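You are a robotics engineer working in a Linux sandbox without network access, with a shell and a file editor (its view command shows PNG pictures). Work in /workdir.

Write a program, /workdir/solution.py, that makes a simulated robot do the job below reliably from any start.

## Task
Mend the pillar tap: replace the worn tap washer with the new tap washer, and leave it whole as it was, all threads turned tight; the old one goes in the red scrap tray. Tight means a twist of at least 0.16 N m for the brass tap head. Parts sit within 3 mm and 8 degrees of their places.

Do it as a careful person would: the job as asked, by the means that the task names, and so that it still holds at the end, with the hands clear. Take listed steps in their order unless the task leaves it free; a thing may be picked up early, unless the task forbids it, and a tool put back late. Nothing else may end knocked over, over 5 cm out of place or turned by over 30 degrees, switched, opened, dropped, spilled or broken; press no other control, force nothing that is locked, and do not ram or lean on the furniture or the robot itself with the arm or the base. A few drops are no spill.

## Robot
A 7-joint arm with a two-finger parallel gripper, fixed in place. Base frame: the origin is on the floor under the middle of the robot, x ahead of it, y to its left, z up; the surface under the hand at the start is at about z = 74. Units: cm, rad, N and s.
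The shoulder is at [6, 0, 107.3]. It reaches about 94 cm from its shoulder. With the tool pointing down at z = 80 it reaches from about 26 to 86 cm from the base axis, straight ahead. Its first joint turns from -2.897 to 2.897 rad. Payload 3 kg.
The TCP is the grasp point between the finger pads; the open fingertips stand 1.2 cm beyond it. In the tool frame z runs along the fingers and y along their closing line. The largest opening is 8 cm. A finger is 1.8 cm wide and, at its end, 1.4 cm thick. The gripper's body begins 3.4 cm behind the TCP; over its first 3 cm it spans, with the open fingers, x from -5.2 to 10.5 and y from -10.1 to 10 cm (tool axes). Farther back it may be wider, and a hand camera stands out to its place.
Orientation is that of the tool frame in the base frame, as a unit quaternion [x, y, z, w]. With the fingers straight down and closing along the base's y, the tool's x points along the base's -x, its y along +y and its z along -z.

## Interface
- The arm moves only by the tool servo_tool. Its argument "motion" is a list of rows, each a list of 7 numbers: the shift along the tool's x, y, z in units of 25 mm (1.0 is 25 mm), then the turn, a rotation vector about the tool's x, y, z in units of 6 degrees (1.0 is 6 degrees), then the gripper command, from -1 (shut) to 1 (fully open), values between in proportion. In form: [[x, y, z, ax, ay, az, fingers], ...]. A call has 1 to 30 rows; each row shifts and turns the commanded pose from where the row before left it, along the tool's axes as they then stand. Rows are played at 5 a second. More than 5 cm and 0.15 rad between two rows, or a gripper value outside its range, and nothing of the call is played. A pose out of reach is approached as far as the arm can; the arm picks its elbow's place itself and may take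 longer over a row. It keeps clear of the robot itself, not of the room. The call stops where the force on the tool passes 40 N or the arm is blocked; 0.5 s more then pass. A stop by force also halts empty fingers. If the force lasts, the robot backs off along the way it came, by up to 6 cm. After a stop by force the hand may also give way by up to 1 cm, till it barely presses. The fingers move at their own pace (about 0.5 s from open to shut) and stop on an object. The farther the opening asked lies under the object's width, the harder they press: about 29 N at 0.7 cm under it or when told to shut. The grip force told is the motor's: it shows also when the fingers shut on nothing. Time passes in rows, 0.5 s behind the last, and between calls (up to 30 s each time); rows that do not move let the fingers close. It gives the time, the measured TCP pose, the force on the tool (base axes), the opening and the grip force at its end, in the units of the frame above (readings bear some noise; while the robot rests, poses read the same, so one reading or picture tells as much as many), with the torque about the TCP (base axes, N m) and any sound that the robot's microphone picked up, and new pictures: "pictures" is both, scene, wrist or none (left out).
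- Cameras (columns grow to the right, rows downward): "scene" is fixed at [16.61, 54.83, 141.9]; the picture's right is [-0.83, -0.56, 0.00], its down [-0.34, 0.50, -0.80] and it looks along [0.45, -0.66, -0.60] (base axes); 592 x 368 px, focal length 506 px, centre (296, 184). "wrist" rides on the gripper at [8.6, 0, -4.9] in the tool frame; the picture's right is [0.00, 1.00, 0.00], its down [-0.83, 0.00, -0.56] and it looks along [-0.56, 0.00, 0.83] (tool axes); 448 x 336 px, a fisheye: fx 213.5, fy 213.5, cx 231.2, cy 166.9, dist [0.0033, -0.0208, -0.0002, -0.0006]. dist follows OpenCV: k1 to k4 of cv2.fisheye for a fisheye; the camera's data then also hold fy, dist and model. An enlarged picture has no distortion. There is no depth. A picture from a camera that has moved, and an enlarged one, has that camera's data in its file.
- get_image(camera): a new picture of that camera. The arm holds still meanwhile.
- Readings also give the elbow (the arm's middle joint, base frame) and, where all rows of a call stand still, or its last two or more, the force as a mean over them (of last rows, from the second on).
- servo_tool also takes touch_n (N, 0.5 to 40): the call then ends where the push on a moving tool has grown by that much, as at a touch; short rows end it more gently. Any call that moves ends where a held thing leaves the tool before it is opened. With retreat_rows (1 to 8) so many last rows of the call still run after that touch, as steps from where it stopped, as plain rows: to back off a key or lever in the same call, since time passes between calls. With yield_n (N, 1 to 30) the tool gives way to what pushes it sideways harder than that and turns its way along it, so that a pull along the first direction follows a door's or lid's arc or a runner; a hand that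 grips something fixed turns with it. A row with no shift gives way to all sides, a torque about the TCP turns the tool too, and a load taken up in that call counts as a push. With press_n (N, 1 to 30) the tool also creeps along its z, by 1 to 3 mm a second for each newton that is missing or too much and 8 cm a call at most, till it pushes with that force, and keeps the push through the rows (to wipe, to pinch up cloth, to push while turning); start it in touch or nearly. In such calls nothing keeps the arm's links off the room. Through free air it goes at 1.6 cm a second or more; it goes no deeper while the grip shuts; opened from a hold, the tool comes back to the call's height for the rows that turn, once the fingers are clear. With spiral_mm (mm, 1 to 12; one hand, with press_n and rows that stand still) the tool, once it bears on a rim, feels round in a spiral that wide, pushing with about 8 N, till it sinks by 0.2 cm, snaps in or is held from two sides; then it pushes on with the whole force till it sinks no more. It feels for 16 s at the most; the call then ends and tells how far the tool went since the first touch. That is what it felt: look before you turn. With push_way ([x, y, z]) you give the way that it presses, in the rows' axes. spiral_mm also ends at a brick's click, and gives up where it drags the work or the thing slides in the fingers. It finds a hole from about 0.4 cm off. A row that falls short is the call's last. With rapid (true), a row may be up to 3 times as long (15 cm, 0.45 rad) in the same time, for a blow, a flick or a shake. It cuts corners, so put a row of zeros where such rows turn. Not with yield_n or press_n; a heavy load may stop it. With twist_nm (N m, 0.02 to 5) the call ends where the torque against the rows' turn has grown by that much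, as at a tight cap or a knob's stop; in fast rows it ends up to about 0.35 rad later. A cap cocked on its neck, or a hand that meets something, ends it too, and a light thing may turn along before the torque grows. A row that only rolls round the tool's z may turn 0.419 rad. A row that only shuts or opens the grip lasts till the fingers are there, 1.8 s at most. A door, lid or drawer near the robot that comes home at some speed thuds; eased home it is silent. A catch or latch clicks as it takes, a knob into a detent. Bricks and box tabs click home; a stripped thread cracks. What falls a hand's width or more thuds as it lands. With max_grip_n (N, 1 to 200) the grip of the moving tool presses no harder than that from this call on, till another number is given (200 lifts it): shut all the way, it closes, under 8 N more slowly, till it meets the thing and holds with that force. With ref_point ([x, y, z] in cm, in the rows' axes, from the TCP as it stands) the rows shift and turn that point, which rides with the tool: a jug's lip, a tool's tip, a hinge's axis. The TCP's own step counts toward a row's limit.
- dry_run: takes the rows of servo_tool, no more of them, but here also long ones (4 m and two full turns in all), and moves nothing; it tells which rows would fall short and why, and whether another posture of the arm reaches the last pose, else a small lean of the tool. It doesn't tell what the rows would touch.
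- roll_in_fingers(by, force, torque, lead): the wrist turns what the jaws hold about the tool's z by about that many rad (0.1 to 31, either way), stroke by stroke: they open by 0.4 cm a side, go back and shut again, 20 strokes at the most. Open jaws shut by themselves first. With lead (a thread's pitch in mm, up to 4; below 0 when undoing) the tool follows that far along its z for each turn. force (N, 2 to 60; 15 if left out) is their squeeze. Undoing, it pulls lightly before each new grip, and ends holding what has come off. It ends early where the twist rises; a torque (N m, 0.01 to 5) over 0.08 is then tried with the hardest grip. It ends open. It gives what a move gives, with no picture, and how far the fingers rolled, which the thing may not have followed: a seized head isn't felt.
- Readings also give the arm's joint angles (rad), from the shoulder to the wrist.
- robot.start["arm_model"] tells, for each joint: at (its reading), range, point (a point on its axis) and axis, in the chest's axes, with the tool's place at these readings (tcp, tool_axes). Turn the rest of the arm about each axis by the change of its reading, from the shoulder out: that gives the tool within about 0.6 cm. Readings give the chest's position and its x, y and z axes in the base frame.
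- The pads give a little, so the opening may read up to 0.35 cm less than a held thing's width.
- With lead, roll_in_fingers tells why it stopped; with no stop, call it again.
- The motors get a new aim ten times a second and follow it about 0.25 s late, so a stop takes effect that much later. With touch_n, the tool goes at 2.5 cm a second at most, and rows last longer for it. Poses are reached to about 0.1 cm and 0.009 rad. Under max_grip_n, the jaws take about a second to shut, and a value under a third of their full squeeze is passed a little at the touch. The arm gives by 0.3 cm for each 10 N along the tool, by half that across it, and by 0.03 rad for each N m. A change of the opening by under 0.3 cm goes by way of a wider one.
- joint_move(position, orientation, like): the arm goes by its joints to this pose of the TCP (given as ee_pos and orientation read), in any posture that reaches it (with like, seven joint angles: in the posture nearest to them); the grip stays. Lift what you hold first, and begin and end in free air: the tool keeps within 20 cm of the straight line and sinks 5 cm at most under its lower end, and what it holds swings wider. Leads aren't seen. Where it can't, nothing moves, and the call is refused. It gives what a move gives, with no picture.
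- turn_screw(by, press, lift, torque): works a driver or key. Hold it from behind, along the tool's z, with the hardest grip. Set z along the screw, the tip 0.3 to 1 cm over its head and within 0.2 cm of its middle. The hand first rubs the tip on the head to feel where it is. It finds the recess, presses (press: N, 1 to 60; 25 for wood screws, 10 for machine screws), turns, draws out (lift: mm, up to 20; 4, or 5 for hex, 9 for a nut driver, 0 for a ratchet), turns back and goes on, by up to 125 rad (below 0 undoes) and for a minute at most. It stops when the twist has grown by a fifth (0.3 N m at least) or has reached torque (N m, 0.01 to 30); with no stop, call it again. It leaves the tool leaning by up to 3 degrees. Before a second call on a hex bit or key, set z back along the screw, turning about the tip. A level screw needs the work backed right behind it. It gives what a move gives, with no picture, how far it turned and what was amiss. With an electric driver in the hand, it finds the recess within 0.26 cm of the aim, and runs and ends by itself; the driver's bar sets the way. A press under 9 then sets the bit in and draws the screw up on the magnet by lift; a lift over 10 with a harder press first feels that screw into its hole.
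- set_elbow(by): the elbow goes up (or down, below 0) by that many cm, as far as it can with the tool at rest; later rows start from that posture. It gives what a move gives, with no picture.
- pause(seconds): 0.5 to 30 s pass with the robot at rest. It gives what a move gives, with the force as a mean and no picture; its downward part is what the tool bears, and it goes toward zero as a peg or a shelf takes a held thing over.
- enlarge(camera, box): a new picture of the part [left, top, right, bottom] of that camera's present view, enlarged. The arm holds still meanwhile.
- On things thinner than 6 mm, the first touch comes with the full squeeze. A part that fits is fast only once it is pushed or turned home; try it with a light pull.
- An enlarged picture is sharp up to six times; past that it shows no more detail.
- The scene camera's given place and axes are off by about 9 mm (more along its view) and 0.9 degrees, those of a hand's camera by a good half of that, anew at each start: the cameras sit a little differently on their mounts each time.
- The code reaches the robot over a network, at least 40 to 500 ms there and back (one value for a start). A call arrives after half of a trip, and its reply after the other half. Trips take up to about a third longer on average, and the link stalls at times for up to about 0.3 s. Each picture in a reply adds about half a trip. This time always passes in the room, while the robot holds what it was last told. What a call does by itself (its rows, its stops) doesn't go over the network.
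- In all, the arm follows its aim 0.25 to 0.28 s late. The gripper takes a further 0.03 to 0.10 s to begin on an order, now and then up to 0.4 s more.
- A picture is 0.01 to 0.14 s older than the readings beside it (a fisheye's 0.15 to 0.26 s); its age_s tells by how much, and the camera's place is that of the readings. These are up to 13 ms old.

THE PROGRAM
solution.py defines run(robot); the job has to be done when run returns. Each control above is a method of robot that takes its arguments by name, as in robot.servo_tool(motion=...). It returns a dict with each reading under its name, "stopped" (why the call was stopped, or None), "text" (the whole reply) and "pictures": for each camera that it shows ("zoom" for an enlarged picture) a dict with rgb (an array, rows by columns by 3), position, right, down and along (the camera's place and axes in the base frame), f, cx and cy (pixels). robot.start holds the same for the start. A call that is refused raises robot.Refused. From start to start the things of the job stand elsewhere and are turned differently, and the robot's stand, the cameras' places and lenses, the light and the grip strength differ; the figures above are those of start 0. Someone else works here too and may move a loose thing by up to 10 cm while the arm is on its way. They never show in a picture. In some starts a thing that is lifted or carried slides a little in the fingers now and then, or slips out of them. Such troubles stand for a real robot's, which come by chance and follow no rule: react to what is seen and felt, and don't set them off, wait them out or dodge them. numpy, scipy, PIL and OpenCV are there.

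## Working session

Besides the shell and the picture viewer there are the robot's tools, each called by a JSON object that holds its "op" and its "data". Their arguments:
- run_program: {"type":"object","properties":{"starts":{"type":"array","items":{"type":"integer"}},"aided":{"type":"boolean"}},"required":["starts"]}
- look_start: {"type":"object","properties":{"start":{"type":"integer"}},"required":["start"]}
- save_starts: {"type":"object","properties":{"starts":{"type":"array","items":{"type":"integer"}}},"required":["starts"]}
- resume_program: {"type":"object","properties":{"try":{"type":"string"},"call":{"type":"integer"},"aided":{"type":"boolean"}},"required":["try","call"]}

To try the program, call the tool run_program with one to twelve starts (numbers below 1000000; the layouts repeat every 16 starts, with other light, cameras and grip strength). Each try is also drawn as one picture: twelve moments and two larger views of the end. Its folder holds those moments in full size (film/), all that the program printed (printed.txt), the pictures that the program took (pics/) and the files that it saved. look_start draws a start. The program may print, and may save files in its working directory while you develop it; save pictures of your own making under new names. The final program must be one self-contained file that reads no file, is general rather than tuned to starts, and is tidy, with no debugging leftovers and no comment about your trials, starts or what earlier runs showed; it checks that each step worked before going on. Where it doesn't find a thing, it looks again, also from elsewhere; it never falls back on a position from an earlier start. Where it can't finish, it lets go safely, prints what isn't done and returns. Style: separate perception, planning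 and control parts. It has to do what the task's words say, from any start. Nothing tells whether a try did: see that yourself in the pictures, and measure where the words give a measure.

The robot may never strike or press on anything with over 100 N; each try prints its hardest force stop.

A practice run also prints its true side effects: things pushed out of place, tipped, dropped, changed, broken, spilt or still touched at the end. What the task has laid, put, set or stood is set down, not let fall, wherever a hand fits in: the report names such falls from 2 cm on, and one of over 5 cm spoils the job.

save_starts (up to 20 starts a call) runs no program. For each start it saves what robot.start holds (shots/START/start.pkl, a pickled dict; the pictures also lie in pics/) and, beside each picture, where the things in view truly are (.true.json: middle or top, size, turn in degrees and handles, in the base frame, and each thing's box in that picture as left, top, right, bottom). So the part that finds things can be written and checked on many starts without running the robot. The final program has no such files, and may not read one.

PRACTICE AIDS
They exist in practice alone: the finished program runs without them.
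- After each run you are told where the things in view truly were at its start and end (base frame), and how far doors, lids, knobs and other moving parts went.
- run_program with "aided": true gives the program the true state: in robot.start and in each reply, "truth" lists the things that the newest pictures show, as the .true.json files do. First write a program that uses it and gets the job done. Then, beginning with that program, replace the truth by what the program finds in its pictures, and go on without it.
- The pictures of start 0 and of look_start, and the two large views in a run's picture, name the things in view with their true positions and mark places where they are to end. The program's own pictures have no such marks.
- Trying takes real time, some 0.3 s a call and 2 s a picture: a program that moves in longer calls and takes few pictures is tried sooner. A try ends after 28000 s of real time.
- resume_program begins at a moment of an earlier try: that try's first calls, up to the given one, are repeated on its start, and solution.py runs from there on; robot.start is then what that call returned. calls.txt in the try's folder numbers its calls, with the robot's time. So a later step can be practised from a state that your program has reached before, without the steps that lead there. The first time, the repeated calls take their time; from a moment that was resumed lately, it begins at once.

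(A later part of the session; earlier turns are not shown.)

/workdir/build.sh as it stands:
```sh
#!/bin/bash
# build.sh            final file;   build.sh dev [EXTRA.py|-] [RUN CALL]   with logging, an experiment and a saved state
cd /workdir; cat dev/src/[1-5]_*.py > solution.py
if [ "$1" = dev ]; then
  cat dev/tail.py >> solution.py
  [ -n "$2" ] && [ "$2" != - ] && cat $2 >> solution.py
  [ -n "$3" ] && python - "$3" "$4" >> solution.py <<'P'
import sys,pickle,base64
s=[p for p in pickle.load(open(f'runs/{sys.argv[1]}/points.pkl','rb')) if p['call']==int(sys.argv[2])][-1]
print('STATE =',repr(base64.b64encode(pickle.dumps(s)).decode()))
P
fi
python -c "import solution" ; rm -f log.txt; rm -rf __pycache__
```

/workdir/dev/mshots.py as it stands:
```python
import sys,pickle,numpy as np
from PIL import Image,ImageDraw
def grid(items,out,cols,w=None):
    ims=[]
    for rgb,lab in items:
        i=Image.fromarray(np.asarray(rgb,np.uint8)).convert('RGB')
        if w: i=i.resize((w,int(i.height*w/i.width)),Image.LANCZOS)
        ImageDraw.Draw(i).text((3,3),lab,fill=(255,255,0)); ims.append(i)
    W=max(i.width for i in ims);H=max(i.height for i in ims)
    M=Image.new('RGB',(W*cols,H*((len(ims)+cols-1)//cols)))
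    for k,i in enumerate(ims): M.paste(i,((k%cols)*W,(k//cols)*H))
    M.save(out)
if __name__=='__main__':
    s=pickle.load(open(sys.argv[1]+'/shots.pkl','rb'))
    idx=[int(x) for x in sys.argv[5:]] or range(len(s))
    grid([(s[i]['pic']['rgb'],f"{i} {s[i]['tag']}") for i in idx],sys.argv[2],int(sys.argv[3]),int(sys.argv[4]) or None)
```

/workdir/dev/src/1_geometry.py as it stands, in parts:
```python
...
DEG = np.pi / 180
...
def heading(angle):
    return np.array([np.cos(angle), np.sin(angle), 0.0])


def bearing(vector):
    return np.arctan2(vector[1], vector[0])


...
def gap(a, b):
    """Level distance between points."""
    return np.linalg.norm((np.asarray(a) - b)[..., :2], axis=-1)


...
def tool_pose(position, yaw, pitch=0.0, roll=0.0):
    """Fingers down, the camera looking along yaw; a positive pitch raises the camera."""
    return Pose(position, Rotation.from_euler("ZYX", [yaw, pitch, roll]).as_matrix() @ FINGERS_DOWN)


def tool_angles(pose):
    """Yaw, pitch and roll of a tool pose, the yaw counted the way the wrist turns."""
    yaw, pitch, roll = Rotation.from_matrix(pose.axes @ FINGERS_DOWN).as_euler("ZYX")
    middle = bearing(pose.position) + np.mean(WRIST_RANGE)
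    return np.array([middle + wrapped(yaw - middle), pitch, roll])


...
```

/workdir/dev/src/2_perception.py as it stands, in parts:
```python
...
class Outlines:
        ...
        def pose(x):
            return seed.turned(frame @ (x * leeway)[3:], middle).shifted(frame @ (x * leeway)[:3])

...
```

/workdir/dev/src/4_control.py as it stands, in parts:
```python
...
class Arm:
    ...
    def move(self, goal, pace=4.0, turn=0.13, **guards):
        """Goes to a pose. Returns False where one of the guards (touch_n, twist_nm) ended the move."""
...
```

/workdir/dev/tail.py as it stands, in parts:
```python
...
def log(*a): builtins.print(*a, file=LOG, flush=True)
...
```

```bash
cd /workdir && cat dev/src/5_job.py
```

```text
# ============================================================================= job

TRIES = 20
TIGHT = 0.36             # N m; well over the least that counts as tight


class Job:
    def __init__(self, robot):
        self.robot = robot
        self.arm = Arm(robot)
        self.eyes = Eyes(robot, self.arm)
        self.bench = None
        self.homes = {}      # part: its pose in the whole tap
        self.lost = {}       # part: where it was last known to be
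        self.held = None     # the part in the hand,
        self.grip = None     # its pose in the tool's frame,
        self.lean = None     # and, where that pose is unsure, the pitch at which it was picked up
        self.dropped = set()  # parts that have fallen to where they are
        self.foiled = []     # tool poses at which a grip has failed
        self.doubted = []    # places from which a part has seemed to move

    def run(self):
        steps = [("find the tap", self.find_tap),
                 ("take the handle off", self.take_handle_off),
                 ("take the head out", self.take_head_out),
                 ("put the worn washer in the scrap tray", self.scrap_worn_washer),
                 ("put the new washer in", self.fit_new_washer),
                 ("screw the head in tight", self.fit_head),
                 ("push the handle on", self.fit_handle),
                 ("see that the worn washer is still in the tray", self.scrap_worn_washer)]
        while steps and self.persist(*steps[0]):
            steps.pop(0)
        self.withdraw()
        print("Not done: " + "; ".join(name for name, _ in steps) if steps else "The tap is mended.")

    def persist(self, name, step):
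        """Tries a step, with the hand emptied before each new try."""
        for _ in range(TRIES):
            try:
                self.empty_hand()
                step()
                return True
            except (Mishap, self.robot.Refused) as trouble:
                print(f"While trying to {name}: {trouble}")
        return False

    def empty_hand(self):
        """Notes a part that has slipped out as lost, and puts down one that is still held."""
        part = self.held
        if part is None:
            return
        if not self.arm.holding:
            self.lost[part] = self.arm.pose.position
            self.dropped.add(part)
            self.held = None
        elif not self.bench.on_tap(part, self.arm.pose @ self.grip) or self.lifts_freely():
            self.check_grip()
            self.lift()
            self.park()
        else:
            self.release()

    def withdraw(self):
        """Lets go of whatever is held, on a free spot or else straight below, and takes the hand up."""
        arm = self.arm
        table = self.bench.table if self.bench else TABLE_GUESS

        def lower():
            if arm.holding:
                arm.move(arm.aim.lifted_to(table), pace=0.4, touch_n=2.5)
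                arm.open(open_width(arm.width))

        def rise():
            arm.move(arm.aim.lifted_to(max(arm.aim.z, table + HIGH)), pace=2.0)

        for step in (self.empty_hand, lower, rise):
            try:
                step()
            except (Mishap, self.robot.Refused) as trouble:
                print(f"While letting go: {trouble}")

    # ---- the steps

    def find_tap(self):
        """Finds the tap, and measures it and the hand camera's mount on the handle's blue cap."""
        views, cap = self.search_tap()
        self.bench = self.map_bench(views, cap)
        sightings = []
        boxes = np.vstack([HAND, finger_boxes(8.0)])
        for tool in calibration_poses(cap):
            if len(sightings) < 3:
                tool = tool.shifted(1.5 * UP)
            if self.bench.room(tool, boxes, self.bench.obstacles()) < 0.7 or not self.arm.reaches([tool]):
                continue
            self.travel(tool)
            view = self.eyes.close_up(cap - 0.5 * UP, 4.0)
            pixel = cap_pixel(view, cap)
            if pixel is not None:
                sightings.append((view, pixel))
        if len(sightings) < 6:
            raise Mishap("the blue cap doesn't show from close by")
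        mount, cap, misfit = calibrate(sightings, cap)
        if misfit > 0.1:
            raise Mishap("the views of the blue cap don't agree")
        self.eyes.mounts["wrist"] = mount
        close_ups = [view for view, _ in sightings]
        for view in views + close_ups:
            view.remount(mount)
        self.bench = self.map_bench(views, cap)
        self.homes[HANDLE] = self.bench.parts[HANDLE] = handle_on_tap(close_ups, cap)

    def take_handle_off(self):
        pose = self.locate(HANDLE)
        if self.bench.on_tap(HANDLE, pose):
            self.pick_up(HANDLE, pose)
            self.park()
            self.confirm(HANDLE, lambda pose: not self.bench.on_tap(HANDLE, pose), "is still on the tap")

    def take_head_out(self):
        pose = self.locate(HEAD)
        self.homes.setdefault(HEAD, standing(self.bench.tap.position + HEAD.seat * UP, pose.yaw))
        if self.bench.on_tap(HEAD, pose):
            if self.in_thread(pose):
                self.unscrew(pose)
                self.lift()
            else:
                self.pick_up(HEAD, pose)
            self.park()
            self.confirm(HEAD, lambda pose: not self.bench.on_tap(HEAD, pose), "is still on the tap")

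    def scrap_worn_washer(self):
        pose = self.locate(WORN)
        if not self.bench.on_tap(WORN, pose):
            self.find_tray()
            if self.in_tray(pose) and WORN not in self.dropped:
                return
        self.dropped.discard(WORN)
        self.pick_up(WORN, pose)
        tray = self.find_tray().position
        if not self.set_down(tray + TRAY_FLOOR * UP, lambda: gap(self.find_tray(go=False).position, tray) < 1):
            raise Mishap("the tray has moved or has no room for the hand")
        self.confirm(WORN, self.in_tray, "isn't in the tray")

    def fit_new_washer(self):
        home = standing(self.bench.tap.position + NEW.seat * UP)

        def seated(pose):
            top = pose.place(NEW.height * UP) - home.place(NEW.height * UP)
            return abs(top[2]) < 0.25 and gap(top, 0) < 0.35

        pose = self.locate(NEW)
        if seated(pose) and NEW not in self.dropped:
            return
        self.fetch(NEW, pose)
        home = standing(home.position, (tool_pose(home.position, bearing(home.position)) @ self.grip).yaw)
        self.offer(home, RIM_TOP - NEW.seat)
        self.push_home(home, 0.15)
        self.release()
        self.confirm(NEW, seated, "isn't seated")

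    def fit_head(self):
        home = self.homes[HEAD]
        pose = self.locate(HEAD)
        if not self.in_thread(pose):
            if not self.bench.on_tap(HEAD, pose):
                self.fit_new_washer()      # sees that it is still seated
            self.fetch(HEAD, pose, home)
            self.offer(home, NEW.seat + NEW.height - HEAD.seat)
            self.push_home(home, 0.7)
            pose = self.arm.pose @ self.grip
        self.screw_in(standing(at_height(home.position, pose.z), pose.yaw))
        self.release()
        self.confirm(HEAD, lambda pose: abs(pose.z - home.z) < 0.2, "isn't down on its seat")

    def fit_handle(self):
        home = self.homes[HANDLE]

        def in_place(pose):
            return (np.linalg.norm(pose.position - home.position) < 0.15 and pose.tilt < 5 * DEG
                    and abs(wrapped(pose.yaw - home.yaw, HANDLE.symmetry)) < 5 * DEG)

        self.fetch(HANDLE, self.locate(HANDLE), home)
        self.offer(home, HEAD.seat + HEAD.height - HANDLE.seat)
        self.push_home(home, 0.6)
        self.arm.move(self.arm.aim.shifted(-1.0 * UP), pace=0.1, touch_n=10)
        self.release()
        self.confirm(HANDLE, in_place, "isn't in its place")

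    # ---- looking

    def search_tap(self):
        """Views from round the tap and the rough place of its cap; sweeps the table if no picture shows it."""
        arm, eyes = self.arm, self.eyes
        first = [eyes.overview("wrist"), eyes.overview("scene")]
        arm.move(arm.aim.lifted_to(max(arm.aim.z, TABLE_GUESS + HIGH)))
        tried = []
        for way in [None] + [angle * DEG for angle in (0, 45, 90, -45, -90)]:
            if way is not None:
                arm.move(tool_pose(at_height(45 * heading(way), TABLE_GUESS + HIGH + 5), way))
                first = [eyes.overview("wrist"), eyes.overview("scene")]
            for guess in guess_tap(first)[:3]:
                if any(gap(guess, other) < 6 for other in tried):
                    continue
                tried.append(guess)
                views = []
                for tool in survey_poses(guess, TABLE_GUESS):
                    arm.move(tool)
                    views.append(eyes.overview())
                cap = find_cap(views)
                if cap is not None and gap(cap, guess) < 12:
                    return first[:1] + views, cap
        raise Mishap("no tap is in sight")

    @staticmethod
    def map_bench(views, cap):
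        foot = cap - CAP_TOP * UP
        return Bench(standing(foot, find_spout(views, foot)), views)

    def look_round(self):
        """Overviews from here, then from higher up and from other places."""
        yield self.eyes.overview()
        tap = self.bench.tap.position
        side = 22 * heading(bearing(tap) + np.pi / 2)
        for point in (self.arm.aim.position, tap, 0.75 * tap + side, 0.75 * tap - side):
            for tool in survey_poses(point, self.bench.table):
                self.travel(tool)
                yield self.eyes.overview()
        yield self.eyes.overview("scene")

    def find_tray(self, go=True):
        bench = self.bench
        if go and bench.tray is not None:
            self.travel(bench.viewpoints(bench.tray.position)[0])
        for view in self.look_round():
            tray = find_tray(view, bench.table)
            if tray is not None:
                bench.tray = tray
                return tray
        raise Mishap("the scrap tray isn't in sight")

    def locate(self, part):
        """The part's pose, looked for where it should be, and then wherever its colour shows."""
        bench = self.bench
        if part in bench.parts and part not in self.lost:
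            near = bench.parts[part].place(part.middle)
            if self.inspect(part, near, bench.parts[part]):
                return bench.parts[part]
            self.lost[part] = near
        near = self.lost.setdefault(part, bench.tap.position)
        bench.parts[part] = standing(bench.tap.position + (part.seat + 1) * UP)    # where it would be most in the way
        tap_top = bench.tap.position + (part.seat + part.middle[2]) * UP
        self.view_from(bench.viewpoints(at_height(near, bench.table))[0])
        tried = []
        for turn, view in enumerate(self.look_round()):
            places = sorted(bench.suspects(part, view), key=lambda place: gap(place, near))
            for place in places[:4] + [tap_top] * bool(gap(near, tap_top) < 6 or turn > 3):
                if all(np.linalg.norm(place - other) > 2.5 for other in tried):
                    tried.append(place)
                    if self.inspect(part, place):
                        del self.lost[part]
                        return bench.parts[part]
        raise Mishap(f"the {part.name} isn't in sight")

    def view_from(self, tool):
        self.travel(tool)
        if self.held is None and self.arm.fingers < 1:
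            self.arm.open(8.0)

    def inspect(self, part, near, expected=None):
        """Measures the part's pose near a place, from two sides. Returns whether it is there."""
        bench = self.bench
        yaw = tool_angles(self.arm.aim)[0]
        views = []
        for tool in sorted(bench.viewpoints(near), key=lambda tool: abs(tool_angles(tool)[0] - yaw)):
            self.view_from(tool)
            views.append(self.eyes.close_up(near, part.size + (1.5 if expected else 3.5)))
        blind = bench.screens(part, near)
        pose = expected and track_pose(part, views, expected, blind) or search_pose(part, views, bench.grounds(part, near), blind)
        if pose is None:
            return False
        if pose.tilt < (15 if part.sole and bench.on_tap(part, pose) else 6) * DEG:
            pose = standing(pose.place(part.grip_height * UP) - part.grip_height * UP, pose.yaw)
            pose = nearest_turn(part, pose, (expected or self.homes.get(part, pose)).yaw)
        bench.parts[part] = pose
        return True

    def confirm(self, part, test, fault):
        if not test(self.locate(part)):
            raise Mishap(f"the {part.name} {fault}")

    def in_tray(self, pose):
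        return self.bench.over_tray(pose.place(WORN.middle), -0.8) and pose.z < self.bench.table + 2

    def in_thread(self, pose):
        seat = self.bench.tap.position + HEAD.seat * UP
        return gap(pose.position, seat) < 0.4 and pose.z - seat[2] < 0.75

    def check_still(self, part, pose):
        """Makes sure that a part is still at the pose that was measured.

        One look from close by can mislead, so a pose that was doubted and has been measured again is believed.
        """
        middle = pose.place(part.middle)
        if self.bench.on_tap(part, pose) or any(np.linalg.norm(middle - place) < 0.2 for place in self.doubted):
            return
        view = self.eyes.close_up(middle, part.size + 1)
        outlines = Outlines(part, [view], middle, part.size + 0.5, blind=self.bench.screens(part))
        now = outlines.fit(pose, np.array([0.1, 0.1, 0.01, 0.01, 0.01, 0.02]), softness=FINE)
        least = 0.2 if part is HANDLE and pose.tilt > np.pi / 2 else 0.5    # bare chrome mirrors the fingers
        shift = np.linalg.norm(view.project(now.place(part.middle)) - view.project(middle)) / view.scale(middle)
        if outlines.match(now) < least or shift > 0.3:
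            self.doubted.append(middle)
            raise Mishap(f"the {part.name} has moved")

    def check_grip(self):
        """Looks how the held part sits in the fingers now."""
        part = self.held
        if self.lean is not None:
            return
        view = self.eyes.close_up((self.arm.pose @ self.grip).place(part.middle), part.size + 1.5)
        seen = estimate_grip(part, view, self.arm.pose, self.grip)
        if np.linalg.norm(seen.place(part.points) - self.grip.place(part.points), axis=1).max() > 0.25:
            self.grip = seen

    # ---- handling

    def travel(self, goal):
        arm = self.arm
        load = self.grip.place(self.held.points) if self.held else None
        for pose in self.bench.route(arm.aim, goal, arm.width if self.held else 4 * arm.fingers + 4, load):
            if np.abs(pose.position - arm.aim.position).max() > 0.01 or not np.allclose(pose.axes, arm.aim.axes, atol=1e-3):
                arm.move(pose, pace=2.5 if self.held else 4.0)

    def pick_up(self, part, pose):
        """Lifts a part by whatever grip will do."""
        bench = self.bench
        if not any(self.take(part, pose, grips(part, pose)) for grips in (bench.grasps, bench.pinches, bench.grabs)):
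            self.foiled = []
            raise Mishap(f"the hand doesn't fit round the {part.name}")

    def fetch(self, part, pose, goal=None):
        """Lifts a part by its proper grip; one that lies or is hemmed in is first stood in the open."""
        for _ in range(5):
            if self.take(part, pose, self.bench.grasps(part, pose, goal)):
                return
            self.pick_up(part, pose)
            self.park()
            pose = self.locate(part)
        raise Mishap(f"the {part.name} can't be stood up")

    def take(self, part, pose, grasps):
        """Lifts a part by the first of these grips that the arm reaches, if there is one."""
        for grasp in grasps:
            if not any(alike(grasp.tool, tool) for tool in self.foiled) and self.arm.comes_down_to(grasp.tool):
                self.grasp(part, pose, grasp)
                self.lift()
                return True
        return False

    def grasp(self, part, pose, grasp):
        arm, tool = self.arm, grasp.tool
        clear = part.heights(pose).max() + 0.8 - lowest_corner(finger_boxes(grasp.opening), tool)
        self.travel(tool.shifted((clear + 1.5) * UP))
        arm.open(grasp.opening)
        self.check_still(part, pose)
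        arm.settle(tool.shifted(clear * UP))
        if arm.move(tool, pace=0.4, touch_n=5):
            arm.settle(tool)
        elif arm.pose.z > tool.z + 0.3:
            self.foiled.append(tool)
            arm.move(arm.aim.shifted(clear * UP), pace=1.0)
            raise Mishap(f"the fingers met something on their way to the {part.name}")
        self.check_still(part, pose)
        self.shut_on(part, pose, grasp)

    def shut_on(self, part, pose, grasp):
        arm = self.arm
        miss = grasp.tool.local(arm.pose.position) * [part is not HANDLE, 0, 1]    # the pads centre the part
        arm.close(part.squeeze)
        if not arm.holding or abs(arm.width - (grasp.width or arm.width)) > 0.3:
            self.foiled.append(grasp.tool)
            arm.open(max(open_width(arm.width), grasp.opening))
            raise Mishap(f"the fingers didn't shut on the {part.name}")
        self.held, self.grip = part, (grasp.tool.inverse() @ pose).shifted(-miss)
        self.lean = None if grasp.width else tool_angles(grasp.tool)[1]
        self.bench.parts.pop(part, None)

    def lift(self):
        """Draws the held part straight up, slowly while it may still be in the tap."""
        arm = self.arm
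        pose = arm.aim @ self.grip
        if self.bench.on_tap(self.held, pose):
            top = {HANDLE: HEAD.seat + HEAD.height, HEAD: WORN.seat + WORN.height}.get(self.held, RIM_TOP)
            arm.move(arm.aim.shifted(max(0.5, self.bench.table + top + 0.5 - pose.z) * UP), pace=0.3)
        arm.move(arm.aim.shifted(1.5 * UP), pace=1.0)

    def lifts_freely(self):
        """A light pull; the tool stays where it was if the held part is fast."""
        arm = self.arm
        start = arm.aim
        if arm.move(start.shifted(0.5 * UP), pace=0.1, touch_n=4.5):
            return True
        arm.move(start)
        return False

    def release(self):
        arm, part = self.arm, self.held
        pose = self.bench.parts[part] = arm.pose @ self.grip
        self.held = None
        self.dropped.discard(part)
        arm.open(open_width(arm.width))
        arm.move(arm.aim.lifted_to(max(arm.aim.z + 1, part.heights(pose).max() + 2.5)), pace=1.5)
        if pose.tilt > 6 * DEG or self.lean is not None:
            self.lost[part] = pose.place(part.middle)

    def park(self):
        """Puts the held part on a free spot of the table."""
        spots = self.bench.free_spots(self.arm.aim.position)
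        if self.lean is not None or best_pitch(self.held, self.grip)[0] > 1:
            spots = spots[gap(spots, self.arm.aim.position) > 7]     # it won't be easier to stand up where it lay
        while len(spots):
            spot = spots[0]
            if self.set_down(spot, lambda: self.is_bare(spot)):
                return
            spots = spots[gap(spots, spot) > 5]
        raise Mishap("the table has no free spot")

    def is_bare(self, spot):
        """Whether the hand's camera shows bare table round a spot, as far as it sees."""
        view = self.eyes.overview()
        points = spot + np.vstack([ring(2.0), ring(4.0)])
        hidden = ~view.heeded([(self.arm.pose @ self.grip).place(self.held.points)])
        return view.marked(view.mask("table") | hidden | ~view.lit, points, outside=True).mean() > 0.9

    def set_down(self, spot, still_free):
        """Lowers the held part till it touches, and lets go. Returns False where the spot won't do."""
        arm, part = self.arm, self.held
        for looked in (False, True):
            tool = next(filter(arm.comes_down_to, self.bench.set_downs(part, self.grip, arm.width, spot, self.lean)), None)
            if tool is None:
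                return False
            self.travel(tool.shifted(7 * UP))
            if not looked:
                self.check_grip()
        if not still_free():
            return False
        arm.move(tool.shifted(2.5 * UP), pace=1.5)
        for _ in range(3):       # a touch that comes early must come again before it is believed
            if arm.move(tool.shifted(-1.0 * UP), pace=0.2, touch_n=2.5):
                raise Mishap(f"the {part.name} didn't come down on anything")
            if arm.pose.z < tool.z + 0.4:
                break
        self.release()
        return True

    def offer(self, home, depth):
        """Brings the held part just over its place in the tap, into which it goes by depth."""
        part = self.held
        self.travel((home @ self.grip.inverse()).shifted((depth + 2.5) * UP))
        self.check_grip()
        tool = home @ self.grip.inverse()
        if tool_pose(tool.position, 0).axes[:, 2] @ tool.axes[:, 2] < np.cos(8 * DEG) or \
                np.linalg.norm(home.local(tool.position) - part.grip_height * UP) > 0.7:
            raise Mishap(f"the {part.name} has shifted in the fingers")
        self.arm.settle(tool.shifted((depth + 0.4) * UP))

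    def push_home(self, home, within):
        """Presses the held part gently into the tap, till its foot is within so much of its home."""
        for options in ({}, {}, {"spiral_mm": 4}):
            self.arm.press(4, **options)
            if (self.arm.pose @ self.grip).z - home.z < within:
                return
        raise Mishap(f"the {self.held.name} doesn't go into its place")

    def grip_hexagon(self, pose, turn):
        """Grips the head where it sits in the tap, with the wrist near a turn from the line of the arm."""
        arm = self.arm
        grasp = proper_grasp(HEAD, nearest_turn(HEAD, pose, bearing(pose.position) + turn))
        if self.held is None:
            self.grasp(HEAD, pose, grasp)
        else:
            self.held = None
            self.bench.parts[HEAD] = pose
            arm.open(grasp.opening)
            arm.move(grasp.tool, turn=0.4)
            arm.settle(grasp.tool)
            self.shut_on(HEAD, pose, grasp)
        return grasp.tool

    def unscrew(self, pose):
        """Undoes the head by half turns, till a light pull lifts it."""
        for _ in range(12):
            tool = self.grip_hexagon(pose, -40 * DEG)
            self.arm.move(screwed(tool, 179.9 * DEG), turn=0.2)
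            pose = screwed(pose, np.pi)
            if self.lifts_freely():
                return
        raise Mishap("the head doesn't come out")

    def screw_in(self, pose):
        """Runs the head in by half turns till it bites, then tightens it degree by degree."""
        arm = self.arm
        for _ in range(12):
            tool = self.grip_hexagon(pose, 140 * DEG)
            if not arm.move(screwed(tool, -179.9 * DEG), turn=0.15, twist_nm=0.1):
                break
            pose = screwed(pose, -np.pi)
        for _ in range(35):
            arm.move(arm.aim.turned(-1.5 * DEG * UP))
            if arm.reading["wrist_torque"][2] > TIGHT:
                return
        raise Mishap("the head doesn't come tight")


def run(robot):
    Job(robot).run()
```

```bash
cd /workdir && cat dev/tail.py dev/ed.py dev/hdr.py l.sh c.sh
```

```text
# ------------------------------------------------------------------ dev only
import builtins, pickle, time, traceback, base64
np.set_printoptions(precision=2, suppress=True, linewidth=220)
LOG = open('log.txt', 'w')
MAXCALLS = 1100; TRUTH = {}; SHOTS = []; CALLS = [0]
NAMES = {HANDLE: ('cross handle', 45), HEAD: ('brass tap head', 90), WORN: ('worn tap washer', 0), NEW: ('new tap washer', 0)}
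def log(*a): builtins.print(*a, file=LOG, flush=True)
SAID = set()
def print(*a):
    log('SAY', *a)
    if a[0][:90] not in SAID: SAID.add(a[0][:90]); builtins.print(a[0][:130])
class Spy:
    def __init__(s, r): s.r = r; s.last = s.start = r.start; s.Refused = r.Refused
    def __getattr__(s, name):
        def call(**k):
            CALLS[0] += 1
            if CALLS[0] > MAXCALLS: raise RuntimeError('too many calls')
            l = getattr(s.r, name)(**k)
            if l.get('ee_pos') is not None: s.last = l
            for t in l.get('truth', []):
                if 'centre' in t: TRUTH[t['name']] = t
            for c, p in (l.get('pictures') or {}).items():
                SHOTS.append(dict(pic=p, tag=f'{CALLS[0]} {c}', K=dict(TRUTH), w=s.last['width'], p=s.last['ee_pos'], q=s.last['orientation']))
            opts = {a: b for a, b in k.items() if a != 'motion'}
            if name == 'servo_tool':
                P = Pose(l['ee_pos'], Rotation.from_quat(l['orientation']).as_matrix())
                heard = [x for x in l['text'].split('\n') if x.startswith('heard')]
                log(f"  {CALLS[0]} n={len(k['motion'])} {opts or ''} p={P.position} a={(tool_angles(P)/DEG).round(1)} F={l['force']} Tz={l['wrist_torque'][2]} w={l['width']} g={l['finger_force']}", (l['stopped'] or '')[:70], *heard)
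            elif name == 'dry_run': log(f"  {CALLS[0]} dry", l['text'][:200].replace('\n', ' | '))
            return l
        return call
def against(part, pose):
    t = TRUTH.get(NAMES[part][0])
    if pose is None or t is None: return ''
    return f"err={pose.place(part.middle) - t['centre']} tilt={pose.tilt/DEG:.1f}/{t['tilt']} dyaw={wrapped(pose.yaw - (t['yaw'] + NAMES[part][1]) * DEG, part.symmetry)/DEG:.1f}"
def wrap(owner, name, after):
    f = owner[name] if isinstance(owner, dict) else getattr(owner, name)
    def g(*a, **k):
        t0 = time.process_time(); r = f(*a, **k); after(r, time.process_time() - t0, *a); return r
    owner.__setitem__(name, g) if isinstance(owner, dict) else setattr(owner, name, g)
class LM(list):
    def __getitem__(s, i): v = max(s, default=0); s.clear(); return v
LASTMATCH = LM()
wrap(Outlines, 'match', lambda r, t, *a: LASTMATCH.append(r))
_still = Job.check_still
def still(job, *a):
    try: _still(job, *a)
    finally: m = LASTMATCH[0]; m and log(f'  still {m:.2f}')
Job.check_still = still
_grasp = Job.grasp
def grasp(job, part, pose, g):
    if g.width != part.grip_width or g.tool.tilt < 3: log('PINCH' if g.width else f'GRAB open {g.opening:.1f}', part.name, 'at', pose.local(g.tool.position), 'angles', tool_angles(g.tool) / DEG, 'then', np.array(best_pitch(part, g.tool.inverse() @ pose)) / [1, DEG])
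    _grasp(job, part, pose, g)
Job.grasp = grasp
for _n in ('track_pose', 'search_pose'): wrap(globals(), _n, lambda r, t, part, *a, _n=_n: log(f'EST{_n[0]} {part.name} at call {CALLS[0]}', None if r is None else r.position, against(part, r), f'match={LASTMATCH[0]:.2f} {t:.1f}s'))
def _grip(r, t, part, view, tool, grip):
    log(f'GRIP {part.name} at call {CALLS[0]}', None if r is None else f"shift={r.place(part.middle) - grip.place(part.middle)} swing={Rotation.from_matrix(r.axes @ grip.axes.T).as_rotvec()/DEG}", 'new', r and against(part, tool @ r), 'old', against(part, tool @ grip), f'match={LASTMATCH[0]:.2f} {t:.1f}s')
wrap(globals(), 'estimate_grip', _grip)
wrap(globals(), 'calibrate', lambda r, t, s, c: log('CAL', len(s), r[0].position, Rotation.from_matrix(r[0].axes).as_rotvec() / DEG, 'cap', r[1], 'true', TRUTH.get('cross handle', {}).get('centre'), f'misfit {r[2]:.3f}'))
def pack(job):
    P = lambda p: None if p is None else (p.position, p.axes)
    b = job.bench
    return dict(call=CALLS[0], aim=P(job.arm.aim), fingers=job.arm.fingers, holding=job.arm.holding, hues=job.eyes.hues, mount=P(job.eyes.mounts['wrist']), on_tool=P(job.eyes.on_tool),
                lens={k: (v if k != 'rgb' else None) for k, v in job.eyes.lens.items()}, homes={k.name: P(v) for k, v in job.homes.items()}, lost={k.name: v for k, v in job.lost.items()},
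                held=job.held and job.held.name, grip=P(job.grip), tap=P(b.tap), tray=P(b.tray), parts={k.name: P(v) for k, v in b.parts.items()}, covered=b.covered, spares=b.spares, clutter=b.clutter.astype(np.float16))
def unpack(robot, s):
    P = lambda p: None if p is None else Pose(*p); N = {p.name: p for p in NAMES}
    job = Job.__new__(Job); job.robot = robot; CALLS[0] = s['call']
    job.arm = a = Arm.__new__(Arm); a.robot = robot; a.reading = robot.start; a.aim = P(s['aim']); a.fingers = s['fingers']; a.holding = s['holding'] and robot.start['width']
    job.eyes = e = Eyes.__new__(Eyes); e.robot, e.arm = robot, a; e.lens = dict(s['lens'], rgb=np.zeros((336, 448, 3))); e.on_tool = P(s['on_tool']); e.hues = s['hues']; e.mounts = dict(scene=Pose([0, 0, 0]), wrist=P(s['mount']))
    job.bench = b = Bench.__new__(Bench); b.tap = P(s['tap']); b.table = b.tap.z; b.tray = P(s['tray']); b.parts = {N[k]: P(v) for k, v in s['parts'].items()}; b.spares = s.get('spares', []); b.covered = s['covered'] if 'covered' in s else cover(b, s); b.clutter = s['clutter'].astype(float)
    job.homes = {N[k]: P(v) for k, v in s['homes'].items()}; job.lost = {N[k]: v for k, v in s['lost'].items()}; job.held = s['held'] and N[s['held']]; job.grip = P(s['grip'])
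    for k, v in vars(FRESH).items():
        if k[0] != '_': vars(job).setdefault(k, v)
    return job
class FRESH: foiled = []; doubted = []; lean = None; dropped = set(); rethreads = 0
def cover(b, s):
    c = np.zeros((54, 240), bool); o = s['clutter'].astype(float) - b.tap.position
    c[np.hypot(o[:, 0], o[:, 1]).round().astype(int) - 1, np.round(np.arctan2(o[:, 1], o[:, 0]) * 240 / 2 / np.pi).astype(int) % 240] = True
    return c
POINTS = []; SKIP = []
_empty = Job.empty_hand; _persist = Job.persist; STEP = ['']
def persist(job, name, step):
    if SKIP:
        if name != SKIP[0]: return True
        SKIP.clear()
    STEP[0] = name; return _persist(job, name, step)
def empty_hand(job):
    if job.bench is not None:
        POINTS.append(dict(pack(job), step=STEP[0])); log(f'STEP {STEP[0]} POINT call={CALLS[0]} t={job.arm.reading["t"]}')
    _empty(job)
Job.persist = persist; Job.empty_hand = empty_hand
STATE = None; EXPERIMENT = None
def run(robot):
    spy = Spy(robot)
    try:
        if STATE:
            s = pickle.loads(base64.b64decode(STATE)); job = unpack(spy, s); SKIP.append(s['step'])
        else: job = Job(spy)
        EXPERIMENT(job) if EXPERIMENT else job.run()
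    except Exception:
        log(traceback.format_exc()); print(traceback.format_exc()[-150:])
    pickle.dump(POINTS, open('points.pkl', 'wb')); pickle.dump(SHOTS, open('shots.pkl', 'wb'))
import glob
def rep(old,new,count=1):
    hits=[p for p in sorted(glob.glob('/workdir/dev/src/*.py')) if old in open(p).read()]
    assert len(hits)==1,(hits,old)
    s=open(hits[0]).read(); assert count==0 or s.count(old)==count,(s.count(old),old)
    open(hits[0],'w').write(s.replace(old,new))
def cut(start,end,new):
    """replace from `start` up to (not including) `end`"""
    hits=[p for p in sorted(glob.glob('/workdir/dev/src/*.py')) if start in open(p).read()]
    assert len(hits)==1,(hits,start)
    s=open(hits[0]).read(); i=s.index(start); j=s.index(end,i+len(start)) if end else len(s)
    open(hits[0],'w').write(s[:i]+new+s[j:])
import sys,pickle,glob,numpy as np
sys.path.insert(0,'/workdir/dev')
exec(''.join(open(f).read() for f in sorted(glob.glob('/workdir/dev/src/[1-3]_*.py'))))
from mshots import grid
np.set_printoptions(precision=2, suppress=True, linewidth=220)
NAMES = {HANDLE: ('cross handle', 45), HEAD: ('brass tap head', 90), WORN: ('worn tap washer', 0), NEW: ('new tap washer', 0)}
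def load(run):
    d=glob.glob(f'/workdir/runs/{run}*')[0]
    S=pickle.load(open(d+'/shots.pkl','rb')); P=pickle.load(open(d+'/points.pkl','rb'))[-1]
    for s in S:
        cam='scene' if 'scene' in s['tag'] else 'wrist'
        s['view']=View(s['pic'],P['hues'][cam],Pose(*P['mount']) if cam=='wrist' else Pose([0,0,0]))
        s['call']=int(s['tag'].split()[0])
        if s.get('p') is not None: s['tool']=Pose(s['p'],Rotation.from_quat(s['q']).as_matrix())
    for s in S:
        if 'tool' in s and 'scene' not in s['tag']: s['view'].mark_hand(s['tool'],s.get('w',0.0))
    return S,P
def overlay(s,part=None,pose=None,colour=None):
    rgb=np.array(s['pic']['rgb'],np.uint8).copy(); v=s['view']
    if colour:
        m=v.mask(colour).astype(np.uint8); c,_=cv2.findContours(m,cv2.RETR_LIST,cv2.CHAIN_APPROX_NONE); cv2.drawContours(rgb,c,-1,(255,0,255),1)
    if pose is not None:
        m=v.draw(part.showing(colour,pose) if colour in part.looks else part.pieces,pose).astype(np.uint8); c,_=cv2.findContours(m,cv2.RETR_LIST,cv2.CHAIN_APPROX_NONE); cv2.drawContours(rgb,c,-1,(255,255,0),1)
    return rgb,s['tag']
def bench_of(P):
    b=Bench.__new__(Bench); N={p.name:p for p in NAMES}; Q=lambda p: None if p is None else Pose(*p)
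    b.tap=Q(P['tap']); b.table=b.tap.z; b.tray=Q(P['tray']); b.parts={N[k]:Q(v) for k,v in P['parts'].items()}; b.clutter=P['clutter'].astype(float); b.spares=P.get('spares',[])
    if 'covered' in P: b.covered=P['covered']
    else:
        c=np.zeros((54,240),bool); o=b.clutter-b.tap.position
        c[np.hypot(o[:,0],o[:,1]).round().astype(int)-1,np.round(np.arctan2(o[:,1],o[:,0])*240/2/np.pi).astype(int)%240]=True; b.covered=c
    return b
def outline(rgb,mask,col):
    c,_=cv2.findContours(mask.astype(np.uint8),cv2.RETR_LIST,cv2.CHAIN_APPROX_NONE); cv2.drawContours(rgb,c,-1,col,1); return rgb
#!/bin/bash
# l.sh RUNGLOB : summary lines of the logs
for d in runs/$1; do echo "== $d"; grep -v '^  ' $d/log.txt | cut -c1-${2:-200}; done
#!/bin/bash
# c.sh RUN PATTERN BEFORE AFTER : compact context of the first match
grep -m${5:-1} -B$3 -A$4 "$2" runs/$1/log.txt | sed "s/stopped in row/row/; s/the force on the tool changed by as much as was.*/touch/; s/ Tz=[-0-9.]*//; s/ g=[-0-9.]*//; s/  */ /g" | cut -c1-${6:-170}
```

View /workdir/start0/pics/000_scene.png

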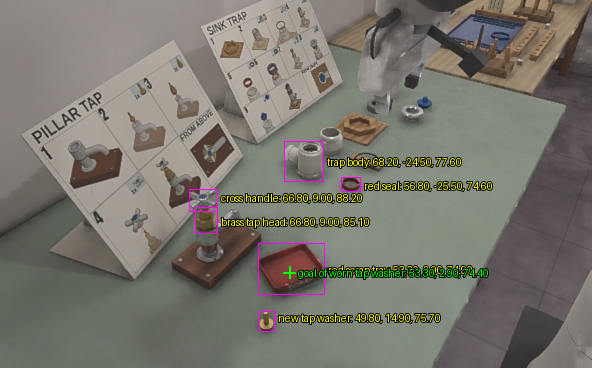

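```bash
cd /workdir && ls runs | tail -14; grep -n "short" runs/028_start*/log.txt | cut -c1-260 | head -20; grep -c . runs/028_start18/log.txt
```

```text
026_start1
027_start1
028_start16
028_start17
028_start18
028_start19
028_start20
028_start21
028_start22
028_start23
028_start24
028_start25
028_start26
028_start27
runs/028_start19/log.txt:21:  38 dry would fall short: row 1 (row 1: the arm is stretched; short by 0.2 cm and 0.07 rad; no clear posture reaches the last pose from here; it does with the tool turned by [0.506, -0.017, -0.122] rad about 
runs/028_start19/log.txt:22:  39 dry would fall short: row 1 (row 1: the arm is stretched; short by 0.1 cm and 0.157 rad; no clear posture reaches the last pose from here; it does with the tool turned by [0.524, 0.035, 0.0] rad about the
runs/028_start22/log.txt:5:  10 dry would fall short: row 1 (row 1: the arm is stretched; short by 1.1 cm and 0.0 rad; no clear posture reaches the last pose from here; it does with the tool turned by [0.367, -0.367, 0.0] rad about the 
runs/028_start22/log.txt:19:  34 dry would fall short: row 1 (row 1: the arm is stretched; short by 0.5 cm and 0.105 rad; no clear posture reaches the last pose from here; it does with the tool turned by [0.506, -0.052, -0.122] rad about
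runs/028_start22/log.txt:20:  35 dry would fall short: row 1 (row 1: the arm is stretched; short by 0.1 cm and 0.279 rad; no clear posture reaches the last pose from here; it does with the tool turned by [0.524, 0.0, 0.0] rad about the b
681
```

```bash
cd /workdir && grep -h "^SAY" runs/028_start*/log.txt | sed 's/While trying to//' | sort | uniq -c | sort -rn | cut -c1-170; grep -n -i "40 N\|force" runs/028_start16/log.txt | cut -c1-250 | grep -v "changed by" | head
```

```text
     11 SAY The tap is mended.
      4 SAY  take the handle off: the handle isn't in sight
      2 SAY  push the handle on: the part slipped out of the fingers
      2 SAY  push the handle on: the handle has moved
      1 SAY LLS[0] > MAXCALLS: raise RuntimeError('too many calls')
      1 SAY  take the head out: the part slid in the fingers
      1 SAY  take the handle off: the part slipped out of the fingers
      1 SAY  take the handle off: the arm was held up (stopped in row 2: the force on the tool passed its limit at 40 N (the readings are from after the stop); the comman
      1 SAY  put the new washer in: the new washer has moved
23:  40 n=6  p=[64.04  8.99 95.62] a=[ 7.8 17.9  0.1] F=[0.4, 0.3, 1.0] Tz=0.0 w=7.98 g=0.1 
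107:  140 n=1  p=[66.92  9.11 85.45] a=[-58.7   0.1   0.1] F=[-0.4, -0.8, 0.0] Tz=0.0 w=4.38 g=0.1 
191:  240 n=1  p=[49.97 14.89 79.38] a=[31.9  0.1  0. ] F=[0.0, 0.6, 0.6] Tz=0.01 w=2.19 g=0.0 
243:  305 n=25 {'press_n': 4, 'yield_n': 1} p=[66.76  9.09 85.76] a=[121.3  -0.2   0.4] F=[-0.1, -0.3, -2.9] Tz=0.01 w=2.94 g=42.9 stopped in row 16: the force on the tool passed its limit at 40 N (the
278:  340 n=1  p=[66.84  9.1  85.45] a=[121.6   0.    0.3] F=[0.2, 0.2, 0.2] Tz=-0.02 w=4.39 g=0.1 
```

```bash
cd /workdir && sed -n 236,256p runs/028_start16/log.txt | cut -c1-330; grep -h "press_n" runs/028_start*/log.txt | cut -c1-150 | head -50
```

```text
  297 n=2  p=[ 63.   -10.95  78.82] a=[19.6 -0.2  0.2] F=[-0.6, 0.2, -2.0] Tz=0.02 w=2.94 g=43.1 
  298 n=5  p=[ 62.76 -10.91  90.2 ] a=[19.6 -0.2  0.2] F=[-0.5, 0.5, -2.5] Tz=0.0 w=2.94 g=42.9 
  299 n=14  p=[66.91  9.   90.15] a=[120.9  -0.2  -0.4] F=[0.4, 0.2, -1.8] Tz=0.03 w=2.94 g=43.1 
GRIP tap head at call 301 shift=[-0.   -0.    0.02] swing=[-0.  0.  0.] new err=[-0.09  0.1   0.04] tilt=0.5/1 dyaw=-0.2 old err=[-0.09  0.1   0.07] tilt=0.5/1 dyaw=-0.2 match=0.94 1.1s
  302 n=5  p=[66.86  8.98 88.21] a=[120.8  -0.1  -0.4] F=[0.1, 0.8, -1.7] Tz=-0.03 w=2.94 g=42.8 
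  303 n=1  p=[66.89  9.06 88.26] a=[121.3   0.1   0.1] F=[0.2, -0.7, -2.6] Tz=0.01 w=2.94 g=42.5 
  304 n=1  p=[66.81  9.1  88.12] a=[121.3   0.1  -0.1] F=[-0.6, -0.5, -1.5] Tz=0.06 w=2.94 g=43.2 
  305 n=25 {'press_n': 4, 'yield_n': 1} p=[66.76  9.09 85.76] a=[121.3  -0.2   0.4] F=[-0.1, -0.3, -2.9] Tz=0.01 w=2.94 g=42.9 stopped in row 16: the force on the tool passed its limit at 40 N (the
  306 n=1  p=[66.75  9.08 85.88] a=[121.3  -0.1   0.3] F=[0.0, 0.4, 0.4] Tz=0.03 w=4.36 g=0.2 
  307 n=1  p=[66.83  9.02 85.84] a=[121.3  -0.2   0.4] F=[0.3, -0.5, 0.1] Tz=0.03 w=4.36 g=0.0 
  308 n=1  p=[66.83  9.03 85.86] a=[121.3  -0.1   0.3] F=[-0.3, 0.3, -0.5] Tz=-0.04 w=4.36 g=0.1 
  309 n=1  p=[66.82  9.03 85.87] a=[121.3   0.3   0.1] F=[0.6, -0.7, -0.4] Tz=-0.02 w=4.36 g=0.1 
  310 n=1  p=[66.82  9.04 85.76] a=[121.3   0.1  -0.3] F=[0.5, -0.1, -0.1] Tz=-0.02 w=4.36 g=0.1 
  311 n=3 {'max_grip_n': 60} p=[66.82  8.96 85.79] a=[121.3   0.1  -0.2] F=[-2.1, -1.9, -0.5] Tz=0.02 w=2.96 g=43.0 
  312 n=21 {'twist_nm': 0.1} p=[66.78  9.05 85.67] a=[-58.6   0.1  -0.2] F=[-8.1, -1.3, 0.8] Tz=0.04 w=2.96 g=42.8 
  313 n=1  p=[66.78  9.05 85.68] a=[-58.6   0.1  -0.2] F=[-1.1, 0.8, -0.4] Tz=0.01 w=4.35 g=0.0 
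  314 n=8  p=[66.89  8.98 85.74] a=[121.8   0.2   0. ] F=[0.2, 0.4, 0.1] Tz=0.01 w=4.35 g=0.0 
  315 n=1  p=[66.89  8.98 85.73] a=[121.3  -0.1  -0.1] F=[-0.7, -0.3, 0.0] Tz=-0.01 w=4.35 g=0.1 
  316 n=1  p=[66.89  8.98 85.73] a=[121.3  -0.1  -0.1] F=[-0.3, 0.3, -0.7] Tz=-0.01 w=4.35 g=0.0 
  317 n=1  p=[66.79  9.02 85.61] a=[121.3  -0.1  -0.1] F=[0.5, 1.7, 0.3] Tz=0.0 w=4.35 g=0.1 
  318 n=1  p=[66.87  9.13 85.74] a=[121.3  -0.1  -0.1] F=[0.1, 0.2, 0.7] Tz=-0.01 w=4.35 g=0.1 
  257 n=25 {'press_n': 4, 'yield_n': 1} p=[66.87  9.06 84.48] a=[ 7.7  0.1 -0.2] F=[0.7, -1.3, 3.1] Tz=0.0 w=0.82 g=17.6 
  305 n=25 {'press_n': 4, 'yield_n': 1} p=[66.76  9.09 85.76] a=[121.3  -0.2   0.4] F=[-0.1, -0.3, -2.9] Tz=0.01 w=2.94 g=42.9 stopped in row 16: the 
  426 n=25 {'press_n': 4, 'yield_n': 1} p=[66.78  9.   88.69] a=[44.9 -0.1 -0.6] F=[-0.5, -1.1, 2.7] Tz=0.01 w=3.0 g=42.5  heard: snap
  254 n=25 {'press_n': 4, 'yield_n': 1} p=[66.93 13.95 84.59] a=[11.9  0.  -0.2] F=[-1.1, 0.3, 3.8] Tz=-0.02 w=0.77 g=24.7 
  300 n=25 {'press_n': 4, 'yield_n': 1} p=[66.77 14.01 85.73] a=[180.    0.1   0.1] F=[-0.3, -0.4, 2.7] Tz=0.0 w=3.0 g=35.2 
  394 n=25 {'press_n': 4, 'yield_n': 1} p=[66.79 14.01 88.85] a=[44.9  0.  -0.6] F=[-0.4, -0.1, 4.5] Tz=0.01 w=2.98 g=35.2  heard: snap
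  275 n=25 {'press_n': 4, 'yield_n': 1} p=[58.45 57.22 84.44] a=[44.3 -0.4 -0. ] F=[0.1, -0.6, 4.8] Tz=-0.03 w=0.84 g=21.3 
  326 n=25 {'press_n': 4, 'yield_n': 1} p=[58.62 57.12 85.69] a=[-14.9   0.    0. ] F=[2.8, 2.2, -0.5] Tz=-0.05 w=3.0 g=45.6 
  426 n=25 {'press_n': 4, 'yield_n': 1} p=[58.55 57.14 88.82] a=[90.2 -0.2 -0.3] F=[-0.3, -1.3, 4.0] Tz=-0.01 w=2.99 g=45.3  heard: snap
  242 n=25 {'press_n': 4, 'yield_n': 1} p=[47.87 53.58 84.55] a=[48.3 -0.3 -0.2] F=[0.2, 0.6, 4.0] Tz=0.0 w=0.8 g=23.3 
  288 n=25 {'press_n': 4, 'yield_n': 1} p=[47.97 53.6  85.73] a=[165.4   0.    0.1] F=[0.1, -0.2, 2.6] Tz=0.0 w=2.98 g=33.1 
  400 n=25 {'press_n': 4, 'yield_n': 1} p=[47.95 53.59 88.87] a=[0.1 0.7 0.2] F=[-0.6, -0.8, 3.1] Tz=0.04 w=2.98 g=33.0  heard: snap
  245 n=25 {'press_n': 4, 'yield_n': 1} p=[66.87 33.97 84.51] a=[27.  -0.1  0.1] F=[0.3, -0.2, 3.9] Tz=-0.01 w=0.84 g=18.8 
  293 n=25 {'press_n': 4, 'yield_n': 1} p=[66.86 33.99 85.76] a=[181.3   0.2   0.2] F=[-1.4, -0.3, 3.8] Tz=0.0 w=2.96 g=41.4 
  387 n=25 {'press_n': 4, 'yield_n': 1} p=[66.8  33.99 88.81] a=[45.   0.1  0.4] F=[-2.1, -0.1, 4.2] Tz=-0.02 w=3.01 g=41.9  heard: snap
  242 n=25 {'press_n': 4, 'yield_n': 1} p=[48.07 67.79 84.58] a=[54.7 -0.1 -0.1] F=[-0.2, -0.9, 4.3] Tz=0.03 w=0.77 g=26.0 
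  298 n=25 {'press_n': 4, 'yield_n': 1} p=[47.93 67.79 85.72] a=[105.5   0.2   0. ] F=[0.7, 0.8, 3.0] Tz=0.0 w=2.97 g=33.7 
  421 n=25 {'press_n': 4, 'yield_n': 1} p=[47.94 67.75 88.88] a=[89.6  0.   0.2] F=[2.4, 2.2, 2.7] Tz=0.0 w=3.01 g=33.1  heard: snap
  254 n=25 {'press_n': 4, 'yield_n': 1} p=[66.8   8.98 84.57] a=[ 7.6 -0.1  0.1] F=[0.2, 0.3, 2.9] Tz=-0.01 w=0.74 g=26.6 
  300 n=25 {'press_n': 4, 'yield_n': 1} p=[66.78  9.03 85.83] a=[120.9   0.1   0.1] F=[-0.2, 0.1, 3.2] Tz=0.02 w=3.02 g=37.1 
  393 n=25 {'press_n': 4, 'yield_n': 1} p=[66.81  9.   88.96] a=[45.  -0.1 -0. ] F=[0.1, 0.8, 2.6] Tz=0.02 w=2.98 g=36.6  heard: snap
  257 n=25 {'press_n': 4, 'yield_n': 1} p=[51.61 50.05 84.56] a=[43.9 -0.1 -0. ] F=[-0.5, 1.1, 2.7] Tz=-0.01 w=0.81 g=24.2 
  305 n=25 {'press_n': 4, 'yield_n': 1} p=[51.48 50.06 85.79] a=[166.4  -0.   -0.1] F=[-0.3, 0.8, 2.6] Tz=0.03 w=2.97 g=31.8 
  426 n=25 {'press_n': 4, 'yield_n': 1} p=[51.5  50.06 88.87] a=[90.3  0.1  0.4] F=[0.0, -0.5, 2.1] Tz=-0.01 w=2.97 g=32.4  heard: snap
  257 n=25 {'press_n': 4, 'yield_n': 1} p=[47.96 53.57 84.5 ] a=[48.5  0.4 -0.2] F=[-0.6, 1.6, 3.0] Tz=-0.01 w=0.81 g=25.0 
  306 n=25 {'press_n': 4, 'yield_n': 1} p=[48.   53.59 85.78] a=[165.9   0.3   0.2] F=[0.4, -0.2, 1.0] Tz=-0.02 w=2.97 g=33.6 
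  401 n=25 {'press_n': 4, 'yield_n': 1} p=[47.94 53.61 88.9 ] a=[90.2 -0.1 -0.2] F=[-0.8, -0.6, 4.7] Tz=-0.02 w=3.0 g=32.5  heard: snap
  250 n=25 {'press_n': 4, 'yield_n': 1} p=[51.59 57.29 84.54] a=[48.1 -0.   0.1] F=[-0.1, 1.6, 2.2] Tz=-0.01 w=0.81 g=18.0 
  299 n=25 {'press_n': 4, 'yield_n': 1} p=[51.42 57.15 85.72] a=[165.6  -0.1   0.1] F=[0.1, -0.3, 1.9] Tz=-0.02 w=2.98 g=30.2 
  398 n=25 {'press_n': 4, 'yield_n': 1} p=[51.48 57.12 88.81] a=[90.2 -0.6 -0. ] F=[-1.3, -0.2, 4.5] Tz=0.01 w=3.02 g=29.5  heard: snap
  256 n=25 {'press_n': 4, 'yield_n': 1} p=[48.05 60.66 84.6 ] a=[51.3 -0.2 -0.4] F=[-0.1, -0.7, 3.4] Tz=0.03 w=0.79 g=22.2 
  307 n=25 {'press_n': 4, 'yield_n': 1} p=[48.02 60.63 85.74] a=[165.2   0.    0. ] F=[-0.1, -0.2, 3.0] Tz=0.0 w=3.0 g=35.2 
  400 n=25 {'press_n': 4, 'yield_n': 1} p=[47.91 60.66 88.78] a=[90.2 -0.1  0.2] F=[-1.4, -0.3, 3.3] Tz=-0.02 w=2.99 g=34.4  heard: snap
```

```bash
cd /workdir && cat > dev/x_reach.py <<'E'

def EXPERIMENT(job):
    arm = job.arm
    arm.move(tool_pose([60, -20, 112], 0))
    way = heading(bearing(np.array([54, -20])))
    S = np.array([6, 0, 112.0])
    log('limit', 8.8 + np.sqrt(71.7**2 - (112 + 20.7 - 107.3)**2))
    for r in (74, 75.5, 76.0, 76.3, 76.8, 77.5, 79, 82):
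        arm.move(tool_pose(S + r * way, 0), pace=2.0)
        log(r, gap(arm.pose.position, S), arm.reading['stopped'], '|', arm.reading['text'][:300].replace('\n', ' | '))
        arm.move(tool_pose(S + 70 * way, 0), pace=1.0)
        log('   back at', arm.pose.position - (S + 70 * way), tool_angles(arm.pose) / DEG)
        arm.aim = arm.pose
E
bash build.sh dev dev/x_reach.py
```

```text
(no output)
```

{"op": "run_program", "data": {"starts": [2], "aided": true}}

```text
start 2: the program ran to its end; ended at 37 s after 17 calls; force stops 0; side effects: none; picture: runs/029_start2/film.png
truly, at the start (base frame, cm): new tap washer middle [33.6, 54.4, 75.7], turned -133.0 degrees; brass tap head middle [51.5, 50.1, 85.1], turned -45.0 degrees; cross handle middle [51.5, 50.1, 88.2], turned -45.0 degrees; scrap tray top [57.6, 33.7, 74.4], turned -53.0 degrees
truly, at the end (base frame, cm): new tap washer middle [33.6, 54.4, 75.7], turned -133.0 degrees; scrap tray top [57.6, 33.7, 74.4], turned -53.0 degrees
```

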